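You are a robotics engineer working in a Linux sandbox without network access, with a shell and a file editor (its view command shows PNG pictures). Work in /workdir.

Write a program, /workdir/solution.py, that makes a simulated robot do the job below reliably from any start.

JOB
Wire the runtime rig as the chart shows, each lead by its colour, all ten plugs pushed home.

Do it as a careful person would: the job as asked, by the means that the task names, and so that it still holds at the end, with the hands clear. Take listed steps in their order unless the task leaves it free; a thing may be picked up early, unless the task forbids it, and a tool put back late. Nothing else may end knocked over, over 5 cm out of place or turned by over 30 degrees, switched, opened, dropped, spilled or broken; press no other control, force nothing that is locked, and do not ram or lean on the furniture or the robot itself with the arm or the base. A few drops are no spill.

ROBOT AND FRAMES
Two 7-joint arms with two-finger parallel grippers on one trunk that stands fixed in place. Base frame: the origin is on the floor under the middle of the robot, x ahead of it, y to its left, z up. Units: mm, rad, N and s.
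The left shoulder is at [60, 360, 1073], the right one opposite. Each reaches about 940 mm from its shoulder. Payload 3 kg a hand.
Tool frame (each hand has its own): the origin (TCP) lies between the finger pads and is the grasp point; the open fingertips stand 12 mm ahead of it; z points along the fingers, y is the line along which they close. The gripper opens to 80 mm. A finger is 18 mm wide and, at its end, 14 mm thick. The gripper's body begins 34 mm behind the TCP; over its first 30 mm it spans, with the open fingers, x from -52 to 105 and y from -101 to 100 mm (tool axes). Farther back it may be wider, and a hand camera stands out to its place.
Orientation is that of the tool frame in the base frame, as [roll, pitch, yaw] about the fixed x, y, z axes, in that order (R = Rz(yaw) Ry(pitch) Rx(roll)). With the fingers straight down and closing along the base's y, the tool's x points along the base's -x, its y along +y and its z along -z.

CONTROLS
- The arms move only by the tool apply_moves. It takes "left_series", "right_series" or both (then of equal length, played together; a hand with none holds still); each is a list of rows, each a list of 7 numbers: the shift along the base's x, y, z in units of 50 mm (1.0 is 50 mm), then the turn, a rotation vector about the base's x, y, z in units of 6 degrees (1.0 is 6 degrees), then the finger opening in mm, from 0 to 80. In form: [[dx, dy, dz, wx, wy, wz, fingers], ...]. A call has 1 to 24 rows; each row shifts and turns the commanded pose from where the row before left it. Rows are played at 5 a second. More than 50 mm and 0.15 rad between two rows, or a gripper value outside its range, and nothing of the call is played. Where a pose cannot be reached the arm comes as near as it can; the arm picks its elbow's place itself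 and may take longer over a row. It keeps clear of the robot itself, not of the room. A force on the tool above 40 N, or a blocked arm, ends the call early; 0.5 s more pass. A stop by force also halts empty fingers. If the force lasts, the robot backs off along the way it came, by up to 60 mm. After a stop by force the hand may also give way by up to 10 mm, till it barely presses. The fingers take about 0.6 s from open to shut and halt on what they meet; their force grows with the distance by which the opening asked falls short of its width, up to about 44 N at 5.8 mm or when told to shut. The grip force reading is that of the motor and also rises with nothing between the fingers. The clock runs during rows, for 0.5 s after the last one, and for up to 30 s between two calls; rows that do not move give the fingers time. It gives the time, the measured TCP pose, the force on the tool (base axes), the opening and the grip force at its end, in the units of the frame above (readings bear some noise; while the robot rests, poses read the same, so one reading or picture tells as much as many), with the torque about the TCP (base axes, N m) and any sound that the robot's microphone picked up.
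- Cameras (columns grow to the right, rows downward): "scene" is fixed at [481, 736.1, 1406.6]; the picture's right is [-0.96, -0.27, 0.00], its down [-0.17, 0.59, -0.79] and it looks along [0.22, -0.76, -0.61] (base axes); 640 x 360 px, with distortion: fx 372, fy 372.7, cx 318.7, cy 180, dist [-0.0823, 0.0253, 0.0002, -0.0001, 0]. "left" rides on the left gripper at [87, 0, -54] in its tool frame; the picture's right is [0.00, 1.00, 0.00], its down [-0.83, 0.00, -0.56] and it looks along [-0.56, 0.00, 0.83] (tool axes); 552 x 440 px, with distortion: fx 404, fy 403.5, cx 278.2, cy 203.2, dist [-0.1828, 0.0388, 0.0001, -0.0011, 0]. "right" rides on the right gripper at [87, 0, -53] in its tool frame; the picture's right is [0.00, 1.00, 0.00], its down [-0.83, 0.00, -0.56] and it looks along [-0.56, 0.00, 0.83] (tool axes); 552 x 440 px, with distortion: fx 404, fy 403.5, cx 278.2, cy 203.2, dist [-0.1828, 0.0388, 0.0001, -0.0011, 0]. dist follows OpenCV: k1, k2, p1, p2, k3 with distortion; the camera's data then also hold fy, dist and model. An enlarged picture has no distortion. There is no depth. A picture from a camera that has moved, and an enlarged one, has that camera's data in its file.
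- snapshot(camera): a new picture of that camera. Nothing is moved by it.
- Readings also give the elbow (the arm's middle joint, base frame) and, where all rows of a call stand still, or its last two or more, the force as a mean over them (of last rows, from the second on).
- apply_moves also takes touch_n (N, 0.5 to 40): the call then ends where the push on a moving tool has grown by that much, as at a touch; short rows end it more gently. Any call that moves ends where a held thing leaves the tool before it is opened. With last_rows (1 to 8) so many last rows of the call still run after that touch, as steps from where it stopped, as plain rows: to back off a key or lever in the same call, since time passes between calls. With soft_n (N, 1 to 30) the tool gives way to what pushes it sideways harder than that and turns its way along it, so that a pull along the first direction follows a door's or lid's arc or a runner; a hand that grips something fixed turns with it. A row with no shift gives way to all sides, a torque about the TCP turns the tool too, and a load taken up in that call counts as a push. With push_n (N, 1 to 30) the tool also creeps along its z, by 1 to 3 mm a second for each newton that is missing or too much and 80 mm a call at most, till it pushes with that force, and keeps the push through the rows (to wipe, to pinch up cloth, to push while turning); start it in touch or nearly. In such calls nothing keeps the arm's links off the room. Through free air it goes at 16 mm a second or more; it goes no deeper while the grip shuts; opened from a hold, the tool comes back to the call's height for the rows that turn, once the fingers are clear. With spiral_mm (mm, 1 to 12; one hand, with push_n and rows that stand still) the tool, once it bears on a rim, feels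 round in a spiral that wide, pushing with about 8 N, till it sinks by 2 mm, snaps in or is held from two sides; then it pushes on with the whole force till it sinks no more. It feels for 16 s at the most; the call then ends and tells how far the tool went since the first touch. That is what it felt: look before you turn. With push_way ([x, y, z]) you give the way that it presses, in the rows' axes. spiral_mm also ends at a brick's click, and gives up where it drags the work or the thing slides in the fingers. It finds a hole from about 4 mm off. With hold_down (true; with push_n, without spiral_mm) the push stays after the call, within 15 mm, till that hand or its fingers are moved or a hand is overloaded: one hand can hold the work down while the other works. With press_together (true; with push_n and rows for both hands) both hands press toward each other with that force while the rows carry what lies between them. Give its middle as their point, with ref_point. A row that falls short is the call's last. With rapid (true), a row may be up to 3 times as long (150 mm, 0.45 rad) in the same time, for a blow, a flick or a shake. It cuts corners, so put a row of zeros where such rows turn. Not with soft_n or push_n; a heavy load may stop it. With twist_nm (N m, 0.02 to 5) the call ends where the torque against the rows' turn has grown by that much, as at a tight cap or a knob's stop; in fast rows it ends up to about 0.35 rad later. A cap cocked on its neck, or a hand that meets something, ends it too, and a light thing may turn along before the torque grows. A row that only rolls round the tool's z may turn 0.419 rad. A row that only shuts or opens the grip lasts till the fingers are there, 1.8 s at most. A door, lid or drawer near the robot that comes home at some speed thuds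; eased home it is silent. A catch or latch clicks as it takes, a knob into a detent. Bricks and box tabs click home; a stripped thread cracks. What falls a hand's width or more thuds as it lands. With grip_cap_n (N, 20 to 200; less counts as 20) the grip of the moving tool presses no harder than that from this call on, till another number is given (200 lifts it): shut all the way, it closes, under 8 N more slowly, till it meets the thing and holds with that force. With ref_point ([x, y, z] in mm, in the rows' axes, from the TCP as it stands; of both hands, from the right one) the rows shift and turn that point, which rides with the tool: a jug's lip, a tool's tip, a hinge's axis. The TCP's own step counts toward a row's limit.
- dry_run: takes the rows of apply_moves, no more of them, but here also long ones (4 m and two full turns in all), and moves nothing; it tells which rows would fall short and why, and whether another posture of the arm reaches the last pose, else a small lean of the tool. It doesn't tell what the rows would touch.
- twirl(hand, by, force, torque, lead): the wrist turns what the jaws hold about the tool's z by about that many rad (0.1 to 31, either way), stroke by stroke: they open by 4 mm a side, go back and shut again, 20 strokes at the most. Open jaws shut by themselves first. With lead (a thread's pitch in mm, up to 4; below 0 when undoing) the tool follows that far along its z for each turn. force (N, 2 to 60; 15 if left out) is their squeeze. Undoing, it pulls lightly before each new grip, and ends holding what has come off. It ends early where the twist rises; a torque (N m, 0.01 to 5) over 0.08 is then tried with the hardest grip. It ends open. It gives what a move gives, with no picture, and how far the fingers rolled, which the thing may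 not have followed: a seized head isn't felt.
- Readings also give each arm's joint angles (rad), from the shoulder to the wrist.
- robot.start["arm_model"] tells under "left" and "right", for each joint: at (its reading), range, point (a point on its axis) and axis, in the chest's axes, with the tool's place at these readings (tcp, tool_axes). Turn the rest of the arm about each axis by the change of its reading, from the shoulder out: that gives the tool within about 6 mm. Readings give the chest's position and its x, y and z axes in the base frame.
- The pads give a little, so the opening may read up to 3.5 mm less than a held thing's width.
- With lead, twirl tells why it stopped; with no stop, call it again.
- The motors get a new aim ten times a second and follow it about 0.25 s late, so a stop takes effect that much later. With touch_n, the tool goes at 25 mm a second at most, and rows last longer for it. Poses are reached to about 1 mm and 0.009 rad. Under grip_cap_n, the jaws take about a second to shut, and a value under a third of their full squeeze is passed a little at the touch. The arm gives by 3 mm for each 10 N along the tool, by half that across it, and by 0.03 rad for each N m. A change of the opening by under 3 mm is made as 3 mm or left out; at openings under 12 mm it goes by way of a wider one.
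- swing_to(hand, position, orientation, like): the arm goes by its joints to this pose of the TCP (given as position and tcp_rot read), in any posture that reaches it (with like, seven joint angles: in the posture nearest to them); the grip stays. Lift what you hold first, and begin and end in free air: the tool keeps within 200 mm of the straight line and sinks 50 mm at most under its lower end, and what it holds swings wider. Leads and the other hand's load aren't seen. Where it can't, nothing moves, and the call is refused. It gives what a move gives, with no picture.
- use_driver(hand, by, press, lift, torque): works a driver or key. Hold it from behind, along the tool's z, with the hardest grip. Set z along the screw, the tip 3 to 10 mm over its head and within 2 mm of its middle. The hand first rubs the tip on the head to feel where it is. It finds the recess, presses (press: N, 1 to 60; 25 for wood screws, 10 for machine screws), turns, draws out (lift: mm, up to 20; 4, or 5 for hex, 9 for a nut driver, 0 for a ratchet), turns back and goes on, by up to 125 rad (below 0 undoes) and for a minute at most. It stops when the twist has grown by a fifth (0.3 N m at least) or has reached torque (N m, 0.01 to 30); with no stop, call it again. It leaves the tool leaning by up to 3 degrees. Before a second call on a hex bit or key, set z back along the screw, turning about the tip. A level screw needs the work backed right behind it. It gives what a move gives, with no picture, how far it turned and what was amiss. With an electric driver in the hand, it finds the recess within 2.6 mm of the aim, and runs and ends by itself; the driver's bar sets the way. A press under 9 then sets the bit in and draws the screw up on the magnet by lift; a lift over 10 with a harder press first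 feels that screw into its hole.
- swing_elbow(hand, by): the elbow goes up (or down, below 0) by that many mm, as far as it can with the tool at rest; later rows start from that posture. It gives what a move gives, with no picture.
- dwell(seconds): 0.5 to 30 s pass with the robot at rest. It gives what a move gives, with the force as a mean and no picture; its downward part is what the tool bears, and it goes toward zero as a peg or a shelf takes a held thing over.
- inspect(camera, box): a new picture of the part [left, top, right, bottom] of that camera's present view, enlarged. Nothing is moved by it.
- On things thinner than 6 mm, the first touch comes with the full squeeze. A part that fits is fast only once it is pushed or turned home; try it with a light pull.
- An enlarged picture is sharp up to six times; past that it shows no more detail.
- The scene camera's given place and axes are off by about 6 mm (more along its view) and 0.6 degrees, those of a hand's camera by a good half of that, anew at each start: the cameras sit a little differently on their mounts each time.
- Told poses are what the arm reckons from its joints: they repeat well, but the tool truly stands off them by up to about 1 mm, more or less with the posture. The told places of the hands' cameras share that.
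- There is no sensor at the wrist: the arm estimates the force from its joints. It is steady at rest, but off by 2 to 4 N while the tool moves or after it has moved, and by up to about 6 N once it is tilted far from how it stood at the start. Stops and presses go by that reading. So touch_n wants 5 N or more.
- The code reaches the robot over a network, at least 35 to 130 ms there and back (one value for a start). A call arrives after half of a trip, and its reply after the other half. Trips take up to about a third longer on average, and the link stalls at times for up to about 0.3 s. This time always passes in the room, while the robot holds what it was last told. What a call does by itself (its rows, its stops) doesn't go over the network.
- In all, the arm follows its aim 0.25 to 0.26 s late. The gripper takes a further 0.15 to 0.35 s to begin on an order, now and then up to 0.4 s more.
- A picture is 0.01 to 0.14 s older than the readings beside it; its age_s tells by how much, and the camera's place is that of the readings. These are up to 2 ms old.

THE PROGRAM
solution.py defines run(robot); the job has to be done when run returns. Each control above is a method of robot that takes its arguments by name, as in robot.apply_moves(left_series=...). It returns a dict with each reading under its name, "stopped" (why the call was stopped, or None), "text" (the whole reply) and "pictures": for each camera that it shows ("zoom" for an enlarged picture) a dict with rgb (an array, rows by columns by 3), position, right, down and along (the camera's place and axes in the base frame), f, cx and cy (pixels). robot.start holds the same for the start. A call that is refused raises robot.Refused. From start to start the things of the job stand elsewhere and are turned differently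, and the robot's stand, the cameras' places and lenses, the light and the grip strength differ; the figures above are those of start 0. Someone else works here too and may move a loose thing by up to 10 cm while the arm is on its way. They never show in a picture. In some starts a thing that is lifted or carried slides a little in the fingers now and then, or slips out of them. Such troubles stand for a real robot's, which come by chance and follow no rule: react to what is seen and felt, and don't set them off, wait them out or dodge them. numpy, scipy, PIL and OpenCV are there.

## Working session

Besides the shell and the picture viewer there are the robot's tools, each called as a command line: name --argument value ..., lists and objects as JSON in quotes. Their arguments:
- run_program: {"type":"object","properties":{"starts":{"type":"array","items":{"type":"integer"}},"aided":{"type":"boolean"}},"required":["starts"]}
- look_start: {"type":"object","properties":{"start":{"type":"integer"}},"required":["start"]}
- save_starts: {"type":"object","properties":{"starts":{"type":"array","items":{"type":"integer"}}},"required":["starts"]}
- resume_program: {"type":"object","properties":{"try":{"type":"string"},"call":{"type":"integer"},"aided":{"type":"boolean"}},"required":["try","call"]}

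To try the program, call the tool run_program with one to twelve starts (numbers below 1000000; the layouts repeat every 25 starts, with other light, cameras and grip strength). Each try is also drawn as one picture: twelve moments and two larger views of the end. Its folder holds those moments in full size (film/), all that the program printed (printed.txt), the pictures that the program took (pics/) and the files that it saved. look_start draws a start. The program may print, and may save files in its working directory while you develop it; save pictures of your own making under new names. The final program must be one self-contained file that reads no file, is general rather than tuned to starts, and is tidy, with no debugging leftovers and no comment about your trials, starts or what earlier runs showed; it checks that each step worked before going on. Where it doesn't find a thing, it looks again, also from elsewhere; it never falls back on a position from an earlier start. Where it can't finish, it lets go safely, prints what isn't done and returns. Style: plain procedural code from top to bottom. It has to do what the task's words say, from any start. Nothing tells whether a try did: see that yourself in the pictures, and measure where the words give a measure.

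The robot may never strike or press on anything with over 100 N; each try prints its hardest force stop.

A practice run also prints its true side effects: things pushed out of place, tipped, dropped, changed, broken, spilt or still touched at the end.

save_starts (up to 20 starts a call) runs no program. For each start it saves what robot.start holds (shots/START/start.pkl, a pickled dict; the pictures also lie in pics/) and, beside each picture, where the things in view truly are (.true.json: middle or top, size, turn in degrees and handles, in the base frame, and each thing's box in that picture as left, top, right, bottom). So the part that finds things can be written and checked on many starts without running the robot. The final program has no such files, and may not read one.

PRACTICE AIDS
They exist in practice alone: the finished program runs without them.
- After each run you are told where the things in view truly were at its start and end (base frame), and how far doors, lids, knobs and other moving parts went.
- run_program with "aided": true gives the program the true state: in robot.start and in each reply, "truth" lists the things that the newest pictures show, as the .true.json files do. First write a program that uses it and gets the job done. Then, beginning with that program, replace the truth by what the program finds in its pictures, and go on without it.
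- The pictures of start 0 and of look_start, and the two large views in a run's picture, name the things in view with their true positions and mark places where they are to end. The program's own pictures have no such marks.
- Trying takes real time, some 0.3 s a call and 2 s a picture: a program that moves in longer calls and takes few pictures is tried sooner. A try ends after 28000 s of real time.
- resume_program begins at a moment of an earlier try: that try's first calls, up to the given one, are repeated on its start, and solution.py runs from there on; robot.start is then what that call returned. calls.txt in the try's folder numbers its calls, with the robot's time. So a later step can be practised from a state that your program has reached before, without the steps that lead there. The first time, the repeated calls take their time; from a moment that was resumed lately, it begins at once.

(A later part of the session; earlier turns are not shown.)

```bash
cd /workdir; cat src/0_head* src/a_kin* src/b_arm* src/b_cam*
```

```text
"""Wire the runtime rig as its chart shows: five leads, ten plugs, each pushed home."""
import cv2
import numpy as np
from scipy.optimize import least_squares, minimize
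from scipy.spatial.transform import Rotation

# Lengths are in mm, angles in rad, forces in N.
UP = np.array([0.0, 0.0, 1.0])
TABLE_Z = 740.0
SOCKET_Z = TABLE_Z + 42.0
LABEL_HEIGHT = 55.5
BENCH_DEPTH = 265.0
CAMERA_MOUNT = np.array([87.0, 0.0, -54.0])
PAD_CORNER = np.array([9.0, 9.0, 9.2])

# The chart: each lead's two sockets, the left one first.
WIRING = {
    "red": (("supply", "OUT +"), ("driver", "IN +")),
    "black": (("supply", "OUT -"), ("driver", "IN -")),
    "yellow": (("driver", "LED OUT"), ("sphere", "LED")),
    "green": (("sphere", "LUX"), ("logger", "CH 1")),
    "white": (("sphere", "TEMP"), ("logger", "CH 2")),
}

# Instruments: size (width, depth, height), colours, the title's width, and for each socket
# its place to the right of the face's middle, its kind and its label's width.
BOXES = {
    "supply": dict(size=(125, 170, 110), paint=(100, 103, 110), ink=(190, 190, 185), title=86, display=True,
                   sockets={"OUT -": (-28, "black", 37), "OUT +": (28, "red", 40)}),
    "driver": dict(size=(165, 120, 95), paint=(50, 50, 51), ink=(190, 190, 185), title=95, display=False,
                   sockets={"IN +": (-54, "red", 26), "IN -": (0, "black", 22), "LED OUT": (54, "barrel", 42)}),
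    "sphere": dict(size=(165, 160, 95), paint=(180, 180, 175), ink=(15, 15, 15), title=113, display=False,
                   sockets={"LED": (-54, "barrel", 28), "LUX": (0, "jack", 28), "TEMP": (54, "jack", 39)}),
    "logger": dict(size=(125, 120, 110), paint=(30, 62, 125), ink=(190, 190, 185), title=66, display=True,
                   sockets={"CH 1": (-28, "jack", 31), "CH 2": (28, "jack", 31)}),
}
# Sockets as rings from the outside in: (radius, colour).
SOCKET_RINGS = {
    "red": ((9.5, (150, 50, 45)), (3.15, (130, 130, 130)), (2.55, (45, 45, 45))),
    "black": ((9.5, (45, 45, 45)), (3.15, (130, 130, 130)), (2.55, (45, 45, 45))),
    "barrel": ((9.5, (140, 140, 140)), (3.4, (45, 45, 45))),
    "jack": ((9.5, (140, 140, 140)), (2.4, (45, 45, 45))),
}

# Plugs: a round body with a tapered boot behind it; (body radius, pin radius, pin length).
BODY = 30.0
BOOT = 12.0
PLUGS = {"red": (6.0, 2.0, 14.0), "black": (6.0, 2.0, 14.0), "yellow": (6.0, 2.75, 8.0),
         "green": (5.5, 1.75, 12.0), "white": (5.5, 1.75, 12.0)}
# Colours as the logarithm of their ratio to the bench top's colour.
TINTS = {"red": (0.15, -0.8, -0.9), "black": (-0.92, -0.92, -0.92), "yellow": (0.32, 0.13, -0.98),
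         "green": (-0.85, -0.1, -0.6), "white": (0.28, 0.28, 0.27),
         "bench": (0.0, 0.0, 0.0), "shadow": (-0.35, -0.35, -0.35)}

HANDS = {"left": ("supply", "driver"), "right": ("sphere", "logger")}
PLUG_LIKENESS = 0.52
CLEAR_LIKENESS = 0.63
FACE_LIKENESS = 0.75
LETTERING_LIKENESS = 0.68
SOCKET_LIKENESS = 0.65
PAD_LIKENESS = 0.85
SEATED_LIKENESS = 0.6
OPENING = 26.0
HOVER = 55.0
CARRY_Z = 815.0
STAND_OFF = 40.0
# Where to feel for a socket's hole, one after the other: (to the left, up).
PROBES = ((0, 0), (0, -3), (0, 3), (0, -6), (3, 0), (-3, 0), (2.5, -4), (-2.5, -4), (2.5, 3), (-2.5, 3), (0, 6), (0, -9))
HARD_PUSH = 19.0
CABLE_REACH = 275.0
SHIFT_COST = 10.0
OVERHANG_COST = 40.0
LANE = (115.0, 32.0)
BOX_SLIDE = 42.0
TILT = np.radians(44)
LOW_POSTURE = np.array([-0.4, 0.9, 0.8, 2.05, -1.9, 0.65, -1.35])
HIGH_POSTURE = np.array([-0.2, -0.1, 0.5, 2.55, -1.5, 0.4, -1.4])
DOME_RADIUS = 60.0
ELBOW_LENGTH = 120.0
ELBOW_RADIUS = 53.0
WRIST_RADIUS = 85.0
LEAST_DEXTERITY = 0.12
WALL_FROM_RIG = 542.0


# ---------------------------------------------------------------- geometry and arm postures

def turn(axis, angle):
    x, y, z = axis
    k = np.array([[0, -z, y], [z, 0, -x], [-y, x, 0]])
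    return np.eye(3) + np.sin(angle) * k + (1 - np.cos(angle)) * k @ k


def heading(yaw):
    return np.array([np.cos(yaw), np.sin(yaw), 0.0])


def wrap(angle):
    return (angle + np.pi) % (2 * np.pi) - np.pi


def grip_axes(yaw, tilt=TILT, roll=0.0):
    """Tool axes with the fingers leaning forward by tilt and the camera on the far side."""
    return turn(UP, yaw) @ turn([1, 0, 0], roll) @ turn([0, 1, 0], -tilt) @ np.diag([1.0, -1.0, -1.0])


def arm_chain(cell, hand, q):
    """Tool position and axes, and the joints' points and axes, at the joint angles q."""
    model = cell["arms"][hand]
    rot, shift = np.eye(3), cell["chest"].copy()
    points, axes = np.zeros((7, 3)), np.zeros((7, 3))
    for i in range(7):
        points[i] = rot @ model["point"][i] + shift
        axes[i] = rot @ model["axis"][i]
        rot = rot @ turn(model["axis"][i], q[i] - model["at"][i])
        shift = points[i] - rot @ model["point"][i]
    return rot @ model["tcp"] + shift, rot @ model["tool_axes"].T, points, axes


def wall_gaps(cell, points, axes):
    """For both ends of the elbow and for the wrist: the joint that it lies at, its middle and its gap to the wall."""
    balls = [(3, points[3] + end * ELBOW_LENGTH / 2 * axes[3], ELBOW_RADIUS) for end in (-1, 1)]
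    balls += [(joint, points[joint], WRIST_RADIUS) for joint in (5, 6)]
    return [(joint, middle, middle[1] - radius - cell["wall"]) for joint, middle, radius in balls]


def arm_state(cell, hand, q, pos, rot):
    """By how much a posture misses a tool pose, the tool's Jacobian, and the joints' points and axes."""
    at, axes_now, points, axes = arm_chain(cell, hand, q)
    miss = np.r_[(pos - at) / 300, Rotation.from_matrix(rot @ axes_now.T).as_rotvec()]
    return miss, np.vstack([np.cross(axes, at - points).T / 300, axes.T]), points, axes


def dexterity(cell, hand, q):
    """How far a posture is from a singular one."""
    return np.linalg.svd(arm_state(cell, hand, q, np.zeros(3), np.eye(3))[1], compute_uv=False)[-1]


def sound_posture(cell, hand, q, pos, rot):
    """Whether a posture reaches a pose and keeps off the joint limits and the wall."""
    low, high = cell["arms"][hand]["range"].T
    miss, _, points, axes = arm_state(cell, hand, q, pos, rot)
    return np.abs(miss).max() < 0.01 and np.minimum(q - low, high - q).min() > 0.1 \
        and min(gap for _, _, gap in wall_gaps(cell, points, axes)) > 0


def posture(cell, hand, pos, rot):
    """Joint angles for a tool pose that keep off the joint limits and the wall, or None."""
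    low, high = cell["arms"][hand]["range"].T
    easy, pull = (LOW_POSTURE, 0.02) if pos[2] < 920 else (HIGH_POSTURE, np.array([0.5, 0.02, 0.5, 0.02, 0.02, 0.02, 0.02]))
    q = easy.copy()
    for _ in range(60):
        miss, jacobian, points, axes = arm_state(cell, hand, q, pos, rot)
        under, over = np.exp(np.minimum((low - q) / 0.15, 1)), np.exp(np.minimum((q - high) / 0.15, 1))
        slope = pull * (q - easy) + 2 * (over - under)
        curve = np.diag(pull + 0.03 + 2 * (under + over) / 0.15)
        for joint, middle, gap in wall_gaps(cell, points, axes):
            lever = np.zeros(7)
            lever[:joint] = np.cross(axes[:joint], middle - points[:joint])[:, 1] / 15
            weight = 0.3 * np.exp(min(-gap / 15, 1))
            slope -= weight * lever
            curve += weight * np.outer(lever, lever)
        step = np.linalg.solve(curve + 1e4 * jacobian.T @ jacobian, 1e4 * jacobian.T @ miss - slope)
        q += step * min(1.0, 0.25 / max(np.abs(step).max(), 1e-9))
        if np.abs(step).max() < 5e-3:
            break
    return q if sound_posture(cell, hand, q, pos, rot) else None


def can_follow(cell, hand, q, rot, *stops):
    """Whether the arm can go from a posture straight through these places.

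    On straight lines it moves its joints as little as it can; near a singular posture that throws the elbow out.
    """
    for start, end in zip(stops, stops[1:]):
        for pos in np.linspace(start, end, int(np.linalg.norm(end - start) / 12) + 2)[1:]:
            miss, jacobian = arm_state(cell, hand, q, pos, rot)[:2]
            q = q + np.linalg.pinv(jacobian) @ miss
            if dexterity(cell, hand, q) < LEAST_DEXTERITY or not sound_posture(cell, hand, q, pos, rot):
                return False
    return True


def reachable(cell, hand, rot, *stops):
    """Whether the arm can swing to the first of these places and go straight on through the others."""
    q = posture(cell, hand, stops[0], rot)
    refused = any(arm == hand and q is not None and np.abs(q - other).max() < 0.25 for arm, other in cell["refused"])
    return q is not None and not refused and can_follow(cell, hand, q, rot, *stops)


# ---------------------------------------------------------------- moving and looking

def tool_pose(cell, hand):
    now = cell["now"]
    return np.array(now[hand + "_position"]), Rotation.from_euler("xyz", now[hand + "_tcp_rot"]).as_matrix()


def joints(cell, hand):
    return np.array(cell["now"][hand + "_joint angles"])


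def arrived(cell, hand, pos, rot):
    at, axes = tool_pose(cell, hand)
    return np.linalg.norm(at - pos) < 4 and Rotation.from_matrix(rot @ axes.T).magnitude() < 0.04


def glide(cell, hand, pos, rot, opening, stride=25.0, rest=0, **options):
    """Move the tool along a straight line; tells whether it got there."""
    start, axes = cell["aim"][hand]
    shift, spin = pos - start, Rotation.from_matrix(rot @ axes.T).as_rotvec()
    count = int(np.clip(np.ceil(max(np.linalg.norm(shift) / stride, np.linalg.norm(spin) / 0.07)), 1, 24 - rest))
    rows = [[*(shift / count / 50), *(np.degrees(spin) / count / 6), opening]] * count
    rows += [[0] * 6 + [opening]] * rest
    cell["now"] = cell["robot"].apply_moves(**{hand + "_series": rows}, **options)
    cell["aim"][hand] = tool_pose(cell, hand) if cell["now"]["stopped"] else (pos, rot)
    return not cell["now"]["stopped"] and arrived(cell, hand, pos, rot)


def corners(origin, axes, xs, ys, zs):
    return origin + np.stack(np.meshgrid(xs, ys, zs), axis=-1).reshape(-1, 3) @ axes.T


def hand_points(opening):
    """Points that fill the fingers, the gripper's body and its camera, in the tool frame."""
    half = opening / 2
    parts = [((-20, 20), (-101, 101), (-60, -34)), ((-30, 30), (-101, 101), (-95, -62)),
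             ((-54, -30), (-18, 18), (-84, -47)), ((80, 104), (-14, 14), (-66, -54)), ((90, 113), (-14, 14), (-84, -68)),
             ((-40, 40), (-40, 40), (-200, -200))]
    for side in (-1, 1):
        parts += [((-9, 9), (side * half, side * (half + 14)), (-6, 12)),
                  ((-9, 9), (side * (half + 3), side * (half + 20)), (-13, -13)),
                  ((-10, 10), (side * (half + 8), side * (half + 27)), (-34, -20))]
    return np.vstack([corners(0, np.eye(3), *[np.linspace(a, b, int(abs(b - a) / 13) + 2) for a, b in part])
                      for part in parts])


def solids(cell):
    """The instruments and the plugs in their sockets, as (origin, axes, low corner, high corner)."""
    found = []
    for name, pose in cell["boxes"].items():
        width, depth, height = BOXES[name]["size"]
        found.append((face_frame(pose)[0], turn(UP, pose[2]), (0, -width / 2, 0), (depth, width / 2, height)))
    for name, label in cell["plugged"]:
        pose = cell["boxes"][name]
        found += [(socket_point(pose, name, label), turn(UP, pose[2]), (-length, -radius, -radius), (0, radius, radius))
                  for length, radius in ((BODY, 6), (BODY + BOOT + 10, 4))]
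    return found


def clearance(cell, points):
    """The least distance from these points to an instrument, a plug in its socket or the wall."""
    least = points[:, 1].min() - cell["wall"]
    for origin, axes, low, high in solids(cell):
        local = (points - origin) @ axes
        least = min(least, np.linalg.norm(local - np.clip(local, low, high), axis=1).min())
    if "sphere" in cell["boxes"]:
        pose = cell["boxes"]["sphere"]
        dome = face_frame(pose)[0] + heading(pose[2]) * BOXES["sphere"]["size"][1] / 2 + UP * BOXES["sphere"]["size"][2]
        least = min(least, np.linalg.norm(points - dome, axis=1).min() - DOME_RADIUS)
    return least


def swing_is_clear(cell, hand, q_from, q_to, shape):
    """Whether the hand and the arm keep off everything while the joints go from one posture to the other."""
    gaps = []
    for share in np.linspace(0, 1, 12):
        pos, rot, *chain = arm_chain(cell, hand, q_from + share * (q_to - q_from))
        points = pos + shape @ rot.T
        arm_gap = min(gap for _, _, gap in wall_gaps(cell, *chain))
        gaps.append(min(clearance(cell, points), points[:, 2].min() - TABLE_Z - 6, arm_gap + 16))
    return min(gaps) >= min(12, gaps[0] - 1, gaps[-1] - 1)


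def find_route(cell, hand, pos, rot, shape, ceiling):
    """The stops (posture, place, axes) on a clear way to a pose: straight, else over the top or round the front."""
    ends = tool_pose(cell, hand), (pos, rot)
    for height, setback in ((0, 0), (830, 0), (0, 40), (860, 0), (860, 40), (900, 0), (980, 0), (980, 60)):
        poses = [(np.array([x - setback, y, max(z, height)]), axes) for (x, y, z), axes in ends if z < height - 5 or setback]
        stops = [(posture(cell, hand, *pose), *pose) for pose in poses + [(pos, rot)]]
        postures = [joints(cell, hand)] + [stop[0] for stop in stops]
        if height <= ceiling and all(q is not None for q in postures) and all(
                swing_is_clear(cell, hand, a, b, shape) for a, b in zip(postures, postures[1:])):
            return stops
    return []


def pauses(cell, hand, q_from, q_to):
    """Stops that split a swing near the wall; in one piece, the elbow would stray where the arm is not dexterous."""
    stops = []
    for q in np.linspace(q_from, q_to, int(np.abs(q_to - q_from).max() / 0.35) + 2)[1:-1]:
        pos, rot, *chain = arm_chain(cell, hand, q)
        if wall_gaps(cell, *chain)[0][2] < 80 and 0.09 < dexterity(cell, hand, q) < 0.18:
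            stops.append((q, pos, rot))
    return stops


def swing(cell, hand, q, pos, rot):
    """Swing the arm by its joints to a pose, in the posture q; tells whether it got there."""
    try:
        cell["now"] = cell["robot"].swing_to(hand=hand, position=list(pos), like=list(q),
                                             orientation=list(Rotation.from_matrix(rot).as_euler("xyz")))
    except cell["robot"].Refused as refusal:
        log("travel refused", hand, pos, q, refusal)  #D
        cell["refused"].append((hand, q))
        return False
    cell["aim"][hand] = tool_pose(cell, hand) if cell["now"]["stopped"] else (pos, rot)
    return not cell["now"]["stopped"] and arrived(cell, hand, pos, rot)


def travel(cell, hand, pos, rot, load=()):
    """Bring the tool, and the load's points, through free air to a pose; back out where the arm is blocked."""
    shape = np.vstack([hand_points(cell["now"][hand + "_gripper_width"]), *load])
    route, there = find_route(cell, hand, pos, rot, shape, 860 if len(load) else np.inf), False
    route or log("travel: no route", hand, pos, joints(cell, hand))  #D
    for goal in route:
        for stop in pauses(cell, hand, joints(cell, hand), goal[0]) + [goal]:
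            start = joints(cell, hand), *tool_pose(cell, hand)
            there = swing(cell, hand, *stop)
            if cell["now"]["stopped"]:
                log("travel blocked", hand, stop[1], tool_pose(cell, hand)[0])  #D
                swing(cell, hand, *start)
                return False
        if not there:
            log("travel failed", hand, goal[1], tool_pose(cell, hand)[0])  #D
            break
    return there


def set_fingers(cell, hand, opening):
    glide(cell, hand, *cell["aim"][hand], opening, rest=2)
    return cell["now"][hand + "_gripper_width"]


def park(cell, hand):
    place = np.array([520, 400, 1010] if hand == "left" else [600, max(-400, cell["wall"] + 180), 1150])
    rot = grip_axes(0.3, 0.5) if hand == "left" else grip_axes(-0.3, 0.6)
    return np.linalg.norm(tool_pose(cell, hand)[0] - place) < 30 or travel(cell, hand, place, rot)


def make_room(cell, hand):
    """Park the other hand."""
    return park(cell, "right" if hand == "left" else "left")


def look(cell, hand, around=None):
    """A picture from a hand's camera; enlarged to the given points, if any."""
    if around is None:
        picture = cell["robot"].snapshot(camera=hand)["pictures"][hand]
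    else:
        pixels = project(around[0], around[1])
        box = np.clip(np.r_[pixels.min(axis=0), pixels.max(axis=0)], 0, np.tile(around[0]["rgb"].shape[1::-1], 2))
        picture = cell["robot"].inspect(camera=hand, box=box.astype(int).tolist())["pictures"]["zoom"]
    return dict(corrected(picture, cell["fix"][hand]), hand=hand, tool=tool_pose(cell, hand),
                opening=cell["now"][hand + "_gripper_width"])


def new_cell(robot):
    """All that the program knows of the robot and the rig."""
    arms = {hand: {key: np.array(value, float) for key, value in robot.start["arm_model"][hand].items()}
            for hand in HANDS}
    for model in arms.values():
        model["axis"] /= np.linalg.norm(model["axis"], axis=1)[:, None]
    cell = dict(robot=robot, now=robot.start, arms=arms, chest=np.array(robot.start["chest position"]),
                fix={hand: np.zeros(6) for hand in HANDS}, wall=-np.inf, boxes={}, plugged={}, stuck=set(),
                last_seen={}, misses=[], refused=[])
    cell["aim"] = {hand: tool_pose(cell, hand) for hand in HANDS}
    return cell


# ---------------------------------------------------------------- cameras

def corrected(picture, fix):
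    """The picture's camera, shifted and turned on its mount by fix (six numbers, in its own axes)."""
    axes = np.stack([picture["right"], picture["down"], picture["along"]], axis=1)
    return dict(picture, origin=picture["position"] + axes @ fix[:3],
                axes=axes @ Rotation.from_rotvec(fix[3:]).as_matrix())


def project(view, points):
    """Pixels of points in the base frame."""
    local = (np.asarray(points, float) - view["origin"]) @ view["axes"]
    depth = np.maximum(local[..., 2], 1.0)
    x, y = local[..., 0] / depth, local[..., 1] / depth
    if "dist" in view:
        k1, k2, p1, p2, k3 = view["dist"]
        r = np.minimum(x * x + y * y, 1.6)
        scale = 1 + r * (k1 + r * (k2 + r * k3))
        x, y = (x * scale + 2 * p1 * x * y + p2 * (r + 2 * x * x),
                y * scale + p1 * (r + 2 * y * y) + 2 * p2 * x * y)
    return np.stack([view["f"] * x + view["cx"], view.get("fy", view["f"]) * y + view["cy"]], axis=-1)


def shows(view, point):
    pixel = project(view, point)
    return bool((pixel > 0).all() and (pixel < view["rgb"].shape[1::-1]).all())


def sample(view, points):
    """The picture's colours at a grid of points, and which of them it shows."""
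    pixels = project(view, points).astype(np.float32)
    rows, columns = view["rgb"].shape[:2]
    seen = (pixels > 0).all(-1) & (pixels[..., 0] < columns - 1) & (pixels[..., 1] < rows - 1)
    colours = cv2.remap(view["rgb"], pixels[..., 0], pixels[..., 1], cv2.INTER_LINEAR,
                        borderMode=cv2.BORDER_REPLICATE)
    return colours.astype(np.float32), seen


def plane_grid(origin, across, down, columns, rows):
    return origin + np.asarray(columns)[None, :, None] * across + np.asarray(rows)[:, None, None] * down


def likeness(image, template):
    """Correlation of a colour template with the image at every offset, each less its mean colour."""
    rows, columns = template.shape[:2]
    template = template - template.mean(axis=(0, 1))
    product = sum(cv2.matchTemplate(*pair, cv2.TM_CCORR) for pair in zip(cv2.split(image), cv2.split(template)))
    sums, squares = [table[rows:, columns:] - table[:-rows, columns:] - table[rows:, :-columns] + table[:-rows, :-columns]
                     for table in cv2.integral2(image, sdepth=cv2.CV_64F)]
    variance = (squares - sums ** 2 / (rows * columns)).sum(axis=-1)
    return product / np.sqrt(np.maximum(variance, 1e-6) * (template ** 2).sum())


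def peak(scores):
    """Row and column of the highest score, to a fraction of a cell, and that score."""
    i, j = np.unravel_index(np.argmax(scores), scores.shape)
    place = [float(i), float(j)]
    for axis, (line, k) in enumerate(((scores[:, j], i), (scores[i], j))):
        if 0 < k < len(line) - 1:
            place[axis] += 0.5 * (line[k + 1] - line[k - 1]) / max(2 * line[k] - line[k - 1] - line[k + 1], 1e-9)
    return place[0], place[1], float(scores[i, j])
```

```bash
cd /workdir; cat src/c_box* src/d_plug*
```

```text
# ---------------------------------------------------------------- instruments and sockets
# An instrument's pose is (x, y, yaw): the middle of its face and the way into it.

def face_frame(pose):
    """The foot of the face's middle and the direction to the right along the face."""
    return np.array([pose[0], pose[1], TABLE_Z]), heading(pose[2] - np.pi / 2)


def socket_point(pose, name, label):
    foot, right = face_frame(pose)
    return foot + right * BOXES[name]["sockets"][label][0] + UP * (SOCKET_Z - TABLE_Z)


def face_template(name, columns, heights):
    """How the face looks from straight ahead, with lettering as plain bars."""
    box = BOXES[name]
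    u, v = np.meshgrid(columns, heights)
    paint, ink = np.array(box["paint"], np.float32), np.array(box["ink"], np.float32)
    soft = abs(columns[1] - columns[0])
    image = np.tile(paint, u.shape + (1,))

    def draw(inside, colour):
        image[:] += np.clip(inside / soft + 0.5, 0, 1)[..., None] * (np.array(colour, np.float32) - image)

    def bar(middle, width, low, high, colour):
        draw(np.minimum(width / 2 - abs(u - middle), np.minimum(v - low, high - v)), colour)

    lettering = 0.55 * paint + 0.45 * ink
    bar(0, box["title"], box["size"][2] - 17, box["size"][2] - 6, lettering)
    if box["display"]:
        bar(0, 87, 71.5, 88, (18, 30, 20))
    for place, kind, label_width in box["sockets"].values():
        bar(place, label_width, LABEL_HEIGHT, LABEL_HEIGHT + 10, lettering)
        for radius, colour in SOCKET_RINGS[kind]:
            draw(radius - np.hypot(u - place, v - (SOCKET_Z - TABLE_Z)), colour)
    return image


def unshaded(image):
    """An image's pattern without its lighting: each column less its mean and its slope."""
    image = np.log(cv2.GaussianBlur(image, (0, 0), 1.0) + 20)
    ramp = np.linspace(-1, 1, len(image), dtype=np.float32)[:, None, None]
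    return image - image.mean(axis=0) - ramp * (image * ramp).sum(axis=0) / (ramp ** 2).sum()


def fit_face(view, name, guesses, lowest):
    """The pose near the best of these guesses at which a face, from that height up, fits a picture, and how well."""
    width, _, height = BOXES[name]["size"]
    span, heights = np.arange(3 - width / 2, width / 2 - 2, 1.5), np.arange(height - 4, lowest, -1.5)
    template, units = unshaded(face_template(name, span, heights)), np.array([1, 1, 0.02])

    def unlikeness(trial):
        patch = sample(view, plane_grid(*face_frame(trial * units), UP, span, heights))[0]
        return -likeness(unshaded(patch), template)[0, 0]

    first = min((guess / units for guess in guesses), key=unlikeness)
    fit = minimize(unlikeness, first, method="Nelder-Mead",
                   options=dict(initial_simplex=first + 2 * np.eye(4, 3), xatol=0.1, fatol=1e-3))
    return fit.x * units, -fit.fun


def find_faces(view, names):
    """Search a picture for the instruments' faces; gives the poses of those that it shows."""
    heights = np.arange(106, 20, -2.0)
    columns = np.arange(-340, 340, 2.0)
    spans = {n: np.arange(-BOXES[n]["size"][0] / 2 + 3, BOXES[n]["size"][0] / 2 - 2, 2.0) for n in names}
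    rows = {n: heights < BOXES[n]["size"][2] - 3 for n in names}
    templates = {n: unshaded(face_template(n, spans[n], heights[rows[n]])) for n in names}
    best = {n: (0.0, None) for n in names}
    for yaw in np.radians(np.arange(-24, 25, 8)):
        for x in np.arange(560, 920, 3.0):
            foot, right = face_frame((x, view["origin"][1], yaw))
            strip, seen = sample(view, plane_grid(foot, right, UP, columns, heights))
            for n in names:
                width = len(spans[n])
                scores = likeness(unshaded(strip[rows[n]]), templates[n])[0]
                scores *= seen[-1, :1 - width] & seen[-1, width - 1:]
                k = int(np.argmax(scores))
                if scores[k] > best[n][0]:
                    middle = foot + right * (columns[k] - spans[n][0])
                    best[n] = (float(scores[k]), np.array([middle[0], middle[1], yaw]))

    faces = {n: fit_face(view, n, [pose], 20) for n, (score, pose) in best.items() if score > 0}
    log("faces", faces)  #D
    return {n: pose for n, (pose, score) in faces.items() if score > FACE_LIKENESS}


def find_socket(view, pose, name, label, reach):
    """A socket's middle, sought within reach of where the pose puts it, or None."""
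    place, kind, _ = BOXES[name]["sockets"][label]
    disc_shows = np.linalg.norm(np.subtract(SOCKET_RINGS[kind][0][1], BOXES[name]["paint"])) > 30
    step, half, rise = 0.25, 11.0 if disc_shows else 6.0, 5.0
    span, columns, rows = [np.arange(-half - more, half + more + step / 2, step) for more in (0, reach, rise)]
    template = cv2.GaussianBlur(face_template(name, place + span, SOCKET_Z - TABLE_Z - span), (0, 0), 1.5)
    right = face_frame(pose)[1]
    best, point = SOCKET_LIKENESS, None
    for depth in np.arange(-reach, reach + 0.1, 3.0):
        middle = socket_point(pose, name, label) + heading(pose[2]) * depth
        patch, seen = sample(view, plane_grid(middle, right, -UP, columns, rows))
        scores = likeness(cv2.GaussianBlur(patch, (0, 0), 1.0), template)
        row, column, score = peak(scores)
        i, j = int(row), int(column)
        if score > best and 0 < i < scores.shape[0] - 1 and 0 < j < scores.shape[1] - 1 \
                and seen[i:i + len(span), j:j + len(span)].all():
            ray = middle + right * (column * step - reach) - UP * (row * step - rise) - view["origin"]
            best, point = score, view["origin"] + ray * (SOCKET_Z - view["origin"][2]) / ray[2]
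    return point


def face_yaw(view, pose, name):
    """An instrument's yaw, from the direction in which its foot makes the sharpest line on the bench."""
    half = BOXES[name]["size"][0] / 2 - 8
    span, depths = np.arange(-half, half), np.arange(-14, 14, 0.25)
    yaws, sharpness = pose[2] + np.radians(np.arange(-6, 6.1, 0.25)), []
    for yaw in yaws:
        foot, right = face_frame((pose[0], pose[1], yaw))
        strip, seen = sample(view, plane_grid(foot, right, heading(yaw), span, depths))
        steps = np.diff(np.log(strip + 5), axis=0)[:, seen.all(axis=0)]
        sharpness.append((steps.mean(axis=1) ** 2).sum() if steps.shape[1] > 40 else 0.0)
    index = int(np.argmax(sharpness))
    return yaws[index] if 0 < index < len(yaws) - 1 else pose[2]


def sight_sockets(cell, view, name, reach):
    """The open sockets of an instrument that a picture shows: {label: point}."""
    pose = cell["boxes"][name]
    points = {label: find_socket(view, pose, name, label, reach) for label in BOXES[name]["sockets"]
              if (name, label) not in cell["plugged"] and shows(view, socket_point(pose, name, label))}
    return {label: point for label, point in points.items() if point is not None}


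def follow_box(cell, view, name):
    """Bring an instrument's pose up to date, as pushes make it slide; gives the sockets seen."""
    points = sight_sockets(cell, view, name, 18)
    if points:
        pose = cell["boxes"][name]
        pose = np.r_[pose[:2], face_yaw(view, pose, name)]
        shift = np.median([point - socket_point(pose, name, label) for label, point in points.items()], axis=0)
        cell["boxes"][name] = pose + shift * [1, 1, 0]
    return points


def follow_lettering(cell, view, name):
    """Bring an instrument's pose up to date by its lettering, for when plugs hide its sockets."""
    pose = cell["boxes"][name]
    guesses = [pose + heading(pose[2]) * depth + (0, 0, turned)
               for depth in np.arange(-BOX_SLIDE, BOX_SLIDE) for turned in np.linspace(-0.15, 0.15, 7)]
    pose, score = fit_face(view, name, guesses, LABEL_HEIGHT - 5)
    log("lettering", name, pose * [1, 1, 57.3], round(score, 2), true_box(name))  #D
    cell["boxes"].update({name: pose} if score > LETTERING_LIKENESS else find_faces(view, [name]))


def sight_pads(view):
    """Sightings of the corners at which the fingers' dark pads end, against the lighter fingers and bench."""
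    pos, rot = view["tool"]
    step, reach, sightings = 0.25, 10, []
    outward, ahead = np.arange(-8 - reach, 3 + reach, step), np.arange(-10 - reach, 4 + reach, step)
    margin = slice(int(reach / step), -int(reach / step))
    outside = np.maximum(*np.meshgrid(outward[margin], ahead[margin]))
    template = np.dstack([np.clip(outside + 0.5, 0, 1)] * 3).astype(np.float32)
    for side in (-1, 1):
        corner = pos + rot @ ((PAD_CORNER + (0, view["opening"] / 2, 0)) * (1, side, 1))
        patch = sample(view, plane_grid(corner, side * rot[:, 1], rot[:, 2], outward, ahead))[0]
        row, column, score = peak(likeness(np.log(patch + 10), template))
        seen = corner + rot @ (0, side * (column * step - reach), row * step - reach)
        log("pad", view["hand"], side, round(score, 2), (seen - corner) @ rot)  #D
        if score > PAD_LIKENESS:
            sightings.append(dict(view=view, point=corner, pixel=project(view, seen)))
    return sightings


def calibrate(cell, sightings):
    """Fit the instruments' poses and the cameras' mounts to sightings of sockets and pads; gives the misfits."""
    first = np.concatenate([cell["boxes"][name] for name in BOXES] + [np.zeros(6) for _ in HANDS])
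    spread = np.array([15, 15, 0.03] * len(BOXES) + [4, 4, 7, 0.008, 0.008, 0.008] * len(HANDS))

    def unpack(values):
        poses, fixes = np.split(values, [3 * len(BOXES)])
        return dict(zip(BOXES, poses.reshape(-1, 3))), dict(zip(HANDS, fixes.reshape(-1, 6)))

    def misfit(steps):
        poses, fixes = unpack(first + steps * spread)
        points = [s["point"] if "point" in s else socket_point(poses[s["name"]], s["name"], s["label"]) for s in sightings]
        return np.concatenate([project(corrected(s["view"], fixes[s["view"]["hand"]]), point) - s["pixel"]
                               for s, point in zip(sightings, points)] + [0.7 * steps])

    fit = least_squares(misfit, np.zeros(len(first)), loss="soft_l1", f_scale=1.5)
    cell["boxes"], cell["fix"] = unpack(first + fit.x * spread)
    return np.abs(fit.fun[:2 * len(sightings)]).reshape(-1, 2).max(axis=1)


# ---------------------------------------------------------------- loose plugs
# A plug's pose is (x, y, yaw): the middle of its body and the way its pin points.

def hidden(cell, view, points):
    """Which points the fingers, the instruments or the plugs in them hide from a hand's camera."""
    blocks = [(origin, axes, np.array(low) - 1.5, np.array(high) + 1.5) for origin, axes, low, high in solids(cell)]
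    half = view["opening"] / 2
    for side in (-1, 1):
        blocks += [(*view["tool"], (-10, side * (half + inner), near), (10, side * (half + outer), far))
                   for inner, outer, near, far in ((-1, 16, -7, 13), (2, 25, -17, -7), (6, 34, -28, -17))]
    covered = np.zeros(points.shape[:-1], bool)
    for origin, axes, low, high in blocks:
        start, rays = (view["origin"] - origin) @ axes, (points - view["origin"]) @ axes + 1e-9
        crossings = (low - start) / rays, (high - start) / rays
        enter, leave = np.minimum(*crossings).max(axis=-1), np.maximum(*crossings).min(axis=-1)
        covered |= np.maximum(enter, 0) < np.minimum(leave, 1)
    return covered


def tint_shares(tint):
    """How much each pixel looks like each of the tints."""
    weights = {}
    for name, typical in TINTS.items():
        off = tint - np.array(typical, np.float32)
        brighter = off.mean(-1)
        colourful = np.ptp(typical) > 0.5
        distance = ((off - brighter[..., None]) ** 2).sum(-1) + (0.3 if colourful else 1.5) * brighter ** 2
        weights[name] = np.exp(-np.minimum(distance / 0.04, 60))
    total = sum(weights.values())
    return {name: weight / total for name, weight in weights.items()}


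def tint_layers(cell, view, grid):
    """How much the points of a grid on the bench look like each tint, and which of them the picture shows.

    The "crisp" layers count white and black only at sharp edges, which patches of light and shadow lack.
    """
    colours, seen = sample(view, grid)
    seen &= grid[..., 0] > max(pose[0] for pose in cell["boxes"].values()) - BENCH_DEPTH
    seen[seen] = ~hidden(cell, view, grid[seen])
    crisp = cv2.dilate(cv2.morphologyEx(np.log(colours.mean(-1) + 2), cv2.MORPH_GRADIENT, np.ones((3, 3))), np.ones((3, 3)))
    greyish = seen & (colours[..., 0] < 1.4 * colours[..., 2])
    usual = np.median(colours[greyish], axis=0) if greyish.any() else np.full(3, 128.0)
    colours[~seen] = usual
    near, wide = [cv2.medianBlur(colours.astype(np.uint8), size) + 2.0 for size in (45, 91)]
    tint = np.log((colours + 2) / np.where(near.mean(-1, keepdims=True) > 0.8 * wide.mean(-1, keepdims=True), near, 0.8 * wide))
    unusual = np.log(wide / (usual + 2))
    beyond = cv2.dilate(((np.ptp(unusual, axis=-1) > 0.25) | (unusual.mean(-1) < -0.6)).astype(np.uint8), np.ones((9, 9)))
    layers = dict(tint_shares(tint), doubt=0.12 * beyond)
    layers["black"] *= np.clip(tint.mean(-1) / TINTS["black"][0], 0, 1)
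    sharpness = dict(white=np.clip(crisp / 0.1 - 1.4, 0, 1), black=np.clip(crisp / 0.2 - 1.6, 0, 1))
    layers.update({"crisp " + colour: layers[colour] * sharpness.get(colour, 1) for colour in WIRING})
    return layers, seen


def bench_map(cell, *views):
    """The bench from above as layers of tints, a cell a millimetre; later views fill in what the first one misses."""
    reach = int(0.85 * (views[0]["origin"][2] - TABLE_Z))
    corner, steps = views[0]["origin"][:2].round() - reach, np.arange(2 * reach + 1)
    grid = plane_grid(np.r_[corner, TABLE_Z + 6], heading(0), heading(np.pi / 2), steps, steps)
    bench = dict(corner=corner, doubt=0.7)
    for view in reversed(views):
        layers, seen = tint_layers(cell, view, grid)
        bench.update({name: np.where(seen, layer, bench.get(name, 0)).astype(np.float32) for name, layer in layers.items()})
    return bench


def map_values(bench, layer, points):
    cells = (points[..., :2] - bench["corner"]).astype(np.float32)
    return cv2.remap(layer, cells[..., 0], cells[..., 1], cv2.INTER_LINEAR)


def plug_outline(colour, along, across):
    """How far inside a plug's outline these places lie, reckoned from the middle of its body."""
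    behind = -BODY / 2 - along
    body = np.minimum(BODY / 2 - abs(along), PLUGS[colour][0] - abs(across))
    tail = np.minimum(np.interp(behind, (0, BOOT), (3.7, 2.2)) - abs(across), BODY / 2 - along)
    return np.maximum(body, tail)


def plug_weights(colour, along, across):
    """Weights that sum a tint's layer to 1 over a plug, and to less over anything longer or thinner."""
    depth = plug_outline(colour, along, across)
    weights = np.clip(2 * depth, -1, 1) * (depth > -4) * (along > -BODY / 2 - BOOT - 8)
    weights *= np.where((abs(along) > BODY / 2) & (depth < 0) & (abs(across) > 2), 2.5, 1.0)
    weights *= np.where((abs(across) < 2) & (depth > 0), 0.5, 1.0)
    return (weights / weights[weights > 0].sum()).astype(np.float32)


def plug_grid(pose, along, across):
    return plane_grid(np.r_[pose[:2], 0], heading(pose[2]), heading(pose[2] + np.pi / 2), along, across)


def distinct(plugs):
    """The plugs, the clearest first, without those that repeat a clearer one."""
    kept = []
    for plug in sorted(plugs, key=lambda found: -found["likeness"]):
        offsets = [(plug["pose"] - other["pose"]) @ turn(UP, other["pose"][2])[:, :2] for other in kept]
        if all(np.linalg.norm(offset / (25, 9)) > 1 for offset in offsets):
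            kept.append(plug)
    return kept


def cable_course(bench, colour, pose):
    """Poses along the cable behind a plug, 5 mm apart, each turned toward the plug."""
    place, yaw = pose[:2] - heading(pose[2])[:2] * (BODY / 2 + BOOT), pose[2]
    bends, course, covered = np.radians(np.arange(-36, 37, 3)), [], 0
    while len(course) < 28 and covered < 5:
        ways = np.stack([np.cos(yaw + bends), np.sin(yaw + bends)], axis=1)
        support = map_values(bench, bench["crisp " + colour], place - ways[:, None] * np.arange(2.0, 13)[:, None]).mean(axis=1)
        support = np.convolve(support, np.ones(5) / 5, "same")
        best = np.argmax(support - 0.1 * abs(bends))
        covered = covered + 1 if support[best] < 0.25 else 0
        place, yaw = place - 5 * ways[best], yaw + bends[best]
        course.append(np.r_[place, yaw])
    return course[:len(course) - covered]


def fit_plug(bench, colour, layers, guess):
    """The plug that fits best near a guessed pose; the layers speak for and against it, as does a missing cable."""
    along, across = np.arange(-36, 20, 0.5), np.arange(-10, 10.1, 0.5)
    weights, scale = plug_weights(colour, *np.meshgrid(along, across)), np.array([1, 1, 0.05])

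    def unlikeness(trial):
        points = plug_grid(trial * scale, along, across)
        return -(weights * np.where(weights > 0, *[map_values(bench, layer, points) for layer in layers])).sum()

    fit = minimize(unlikeness, guess / scale, method="Nelder-Mead",
                   options=dict(initial_simplex=guess / scale + np.eye(4, 3), xatol=0.1, fatol=1e-3))
    pose = np.r_[fit.x[:2], wrap(fit.x[2] * scale[2])]
    course = cable_course(bench, colour, pose)
    return dict(colour=colour, pose=pose, bench=bench, course=course, likeness=-fit.fun - 0.05 * max(0, 4 - len(course)))


def find_plugs(bench, colour, wanted=2):
    """The loose plugs of a colour, the clearest first; the search ends with the wanted number of clear ones."""
    others = sum(bench[name] for name in WIRING if name not in (colour, "black"))
    cables = cv2.morphologyEx(others, cv2.MORPH_TOPHAT, cv2.getStructuringElement(cv2.MORPH_ELLIPSE, (9, 9)))
    thick = cv2.morphologyEx(bench[colour], cv2.MORPH_OPEN, cv2.getStructuringElement(cv2.MORPH_ELLIPSE, (7, 7)))
    layers = bench[colour] + 0.7 * cables, np.maximum(bench[colour] + thick, bench["doubt"]) / 2
    coarse = [cv2.blur(layer, (3, 3))[::2, ::2] for layer in layers]
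    x, y = np.meshgrid(np.arange(-38.0, 39), np.arange(-38.0, 39))
    yaws, scores = np.radians(np.arange(0, 360, 12)), []
    for yaw in yaws:
        weights = plug_weights(colour, x * np.cos(yaw) + y * np.sin(yaw), y * np.cos(yaw) - x * np.sin(yaw))
        weights = 4 * cv2.blur(weights, (2, 2))[::2, ::2]
        scores.append(cv2.filter2D(coarse[0], -1, weights.clip(0)) + cv2.filter2D(coarse[1], -1, weights.clip(None, 0)))
    best, best_yaw = np.max(scores, axis=0), yaws[np.argmax(scores, axis=0)]
    plugs = []
    for _ in range(8):
        row, column = np.unravel_index(np.argmax(best), best.shape)
        if best[row, column] < 0.65 * PLUG_LIKENESS or sum(plug["likeness"] > CLEAR_LIKENESS for plug in plugs) == wanted:
            break
        ridges = cv2.connectedComponents(cv2.dilate((best > 0.8 * best[row, column]).astype(np.uint8), np.ones((7, 7))))[1]
        best[ridges == ridges[row, column]] = 0
        guess = np.r_[bench["corner"] + (2 * column, 2 * row), best_yaw[row, column]]
        reverse, plug = sorted((fit_plug(bench, colour, layers, guess + UP * flip) for flip in (0, np.pi)),
                               key=lambda found: found["likeness"])
        if plug["likeness"] > max(PLUG_LIKENESS, reverse["likeness"] + 0.08):
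            longer = fit_plug(bench, colour, layers, plug["pose"] + heading(plug["pose"][2]) * 12)
            plugs = distinct(plugs + [max(plug, longer, key=lambda found: found["likeness"])])
    return plugs
```

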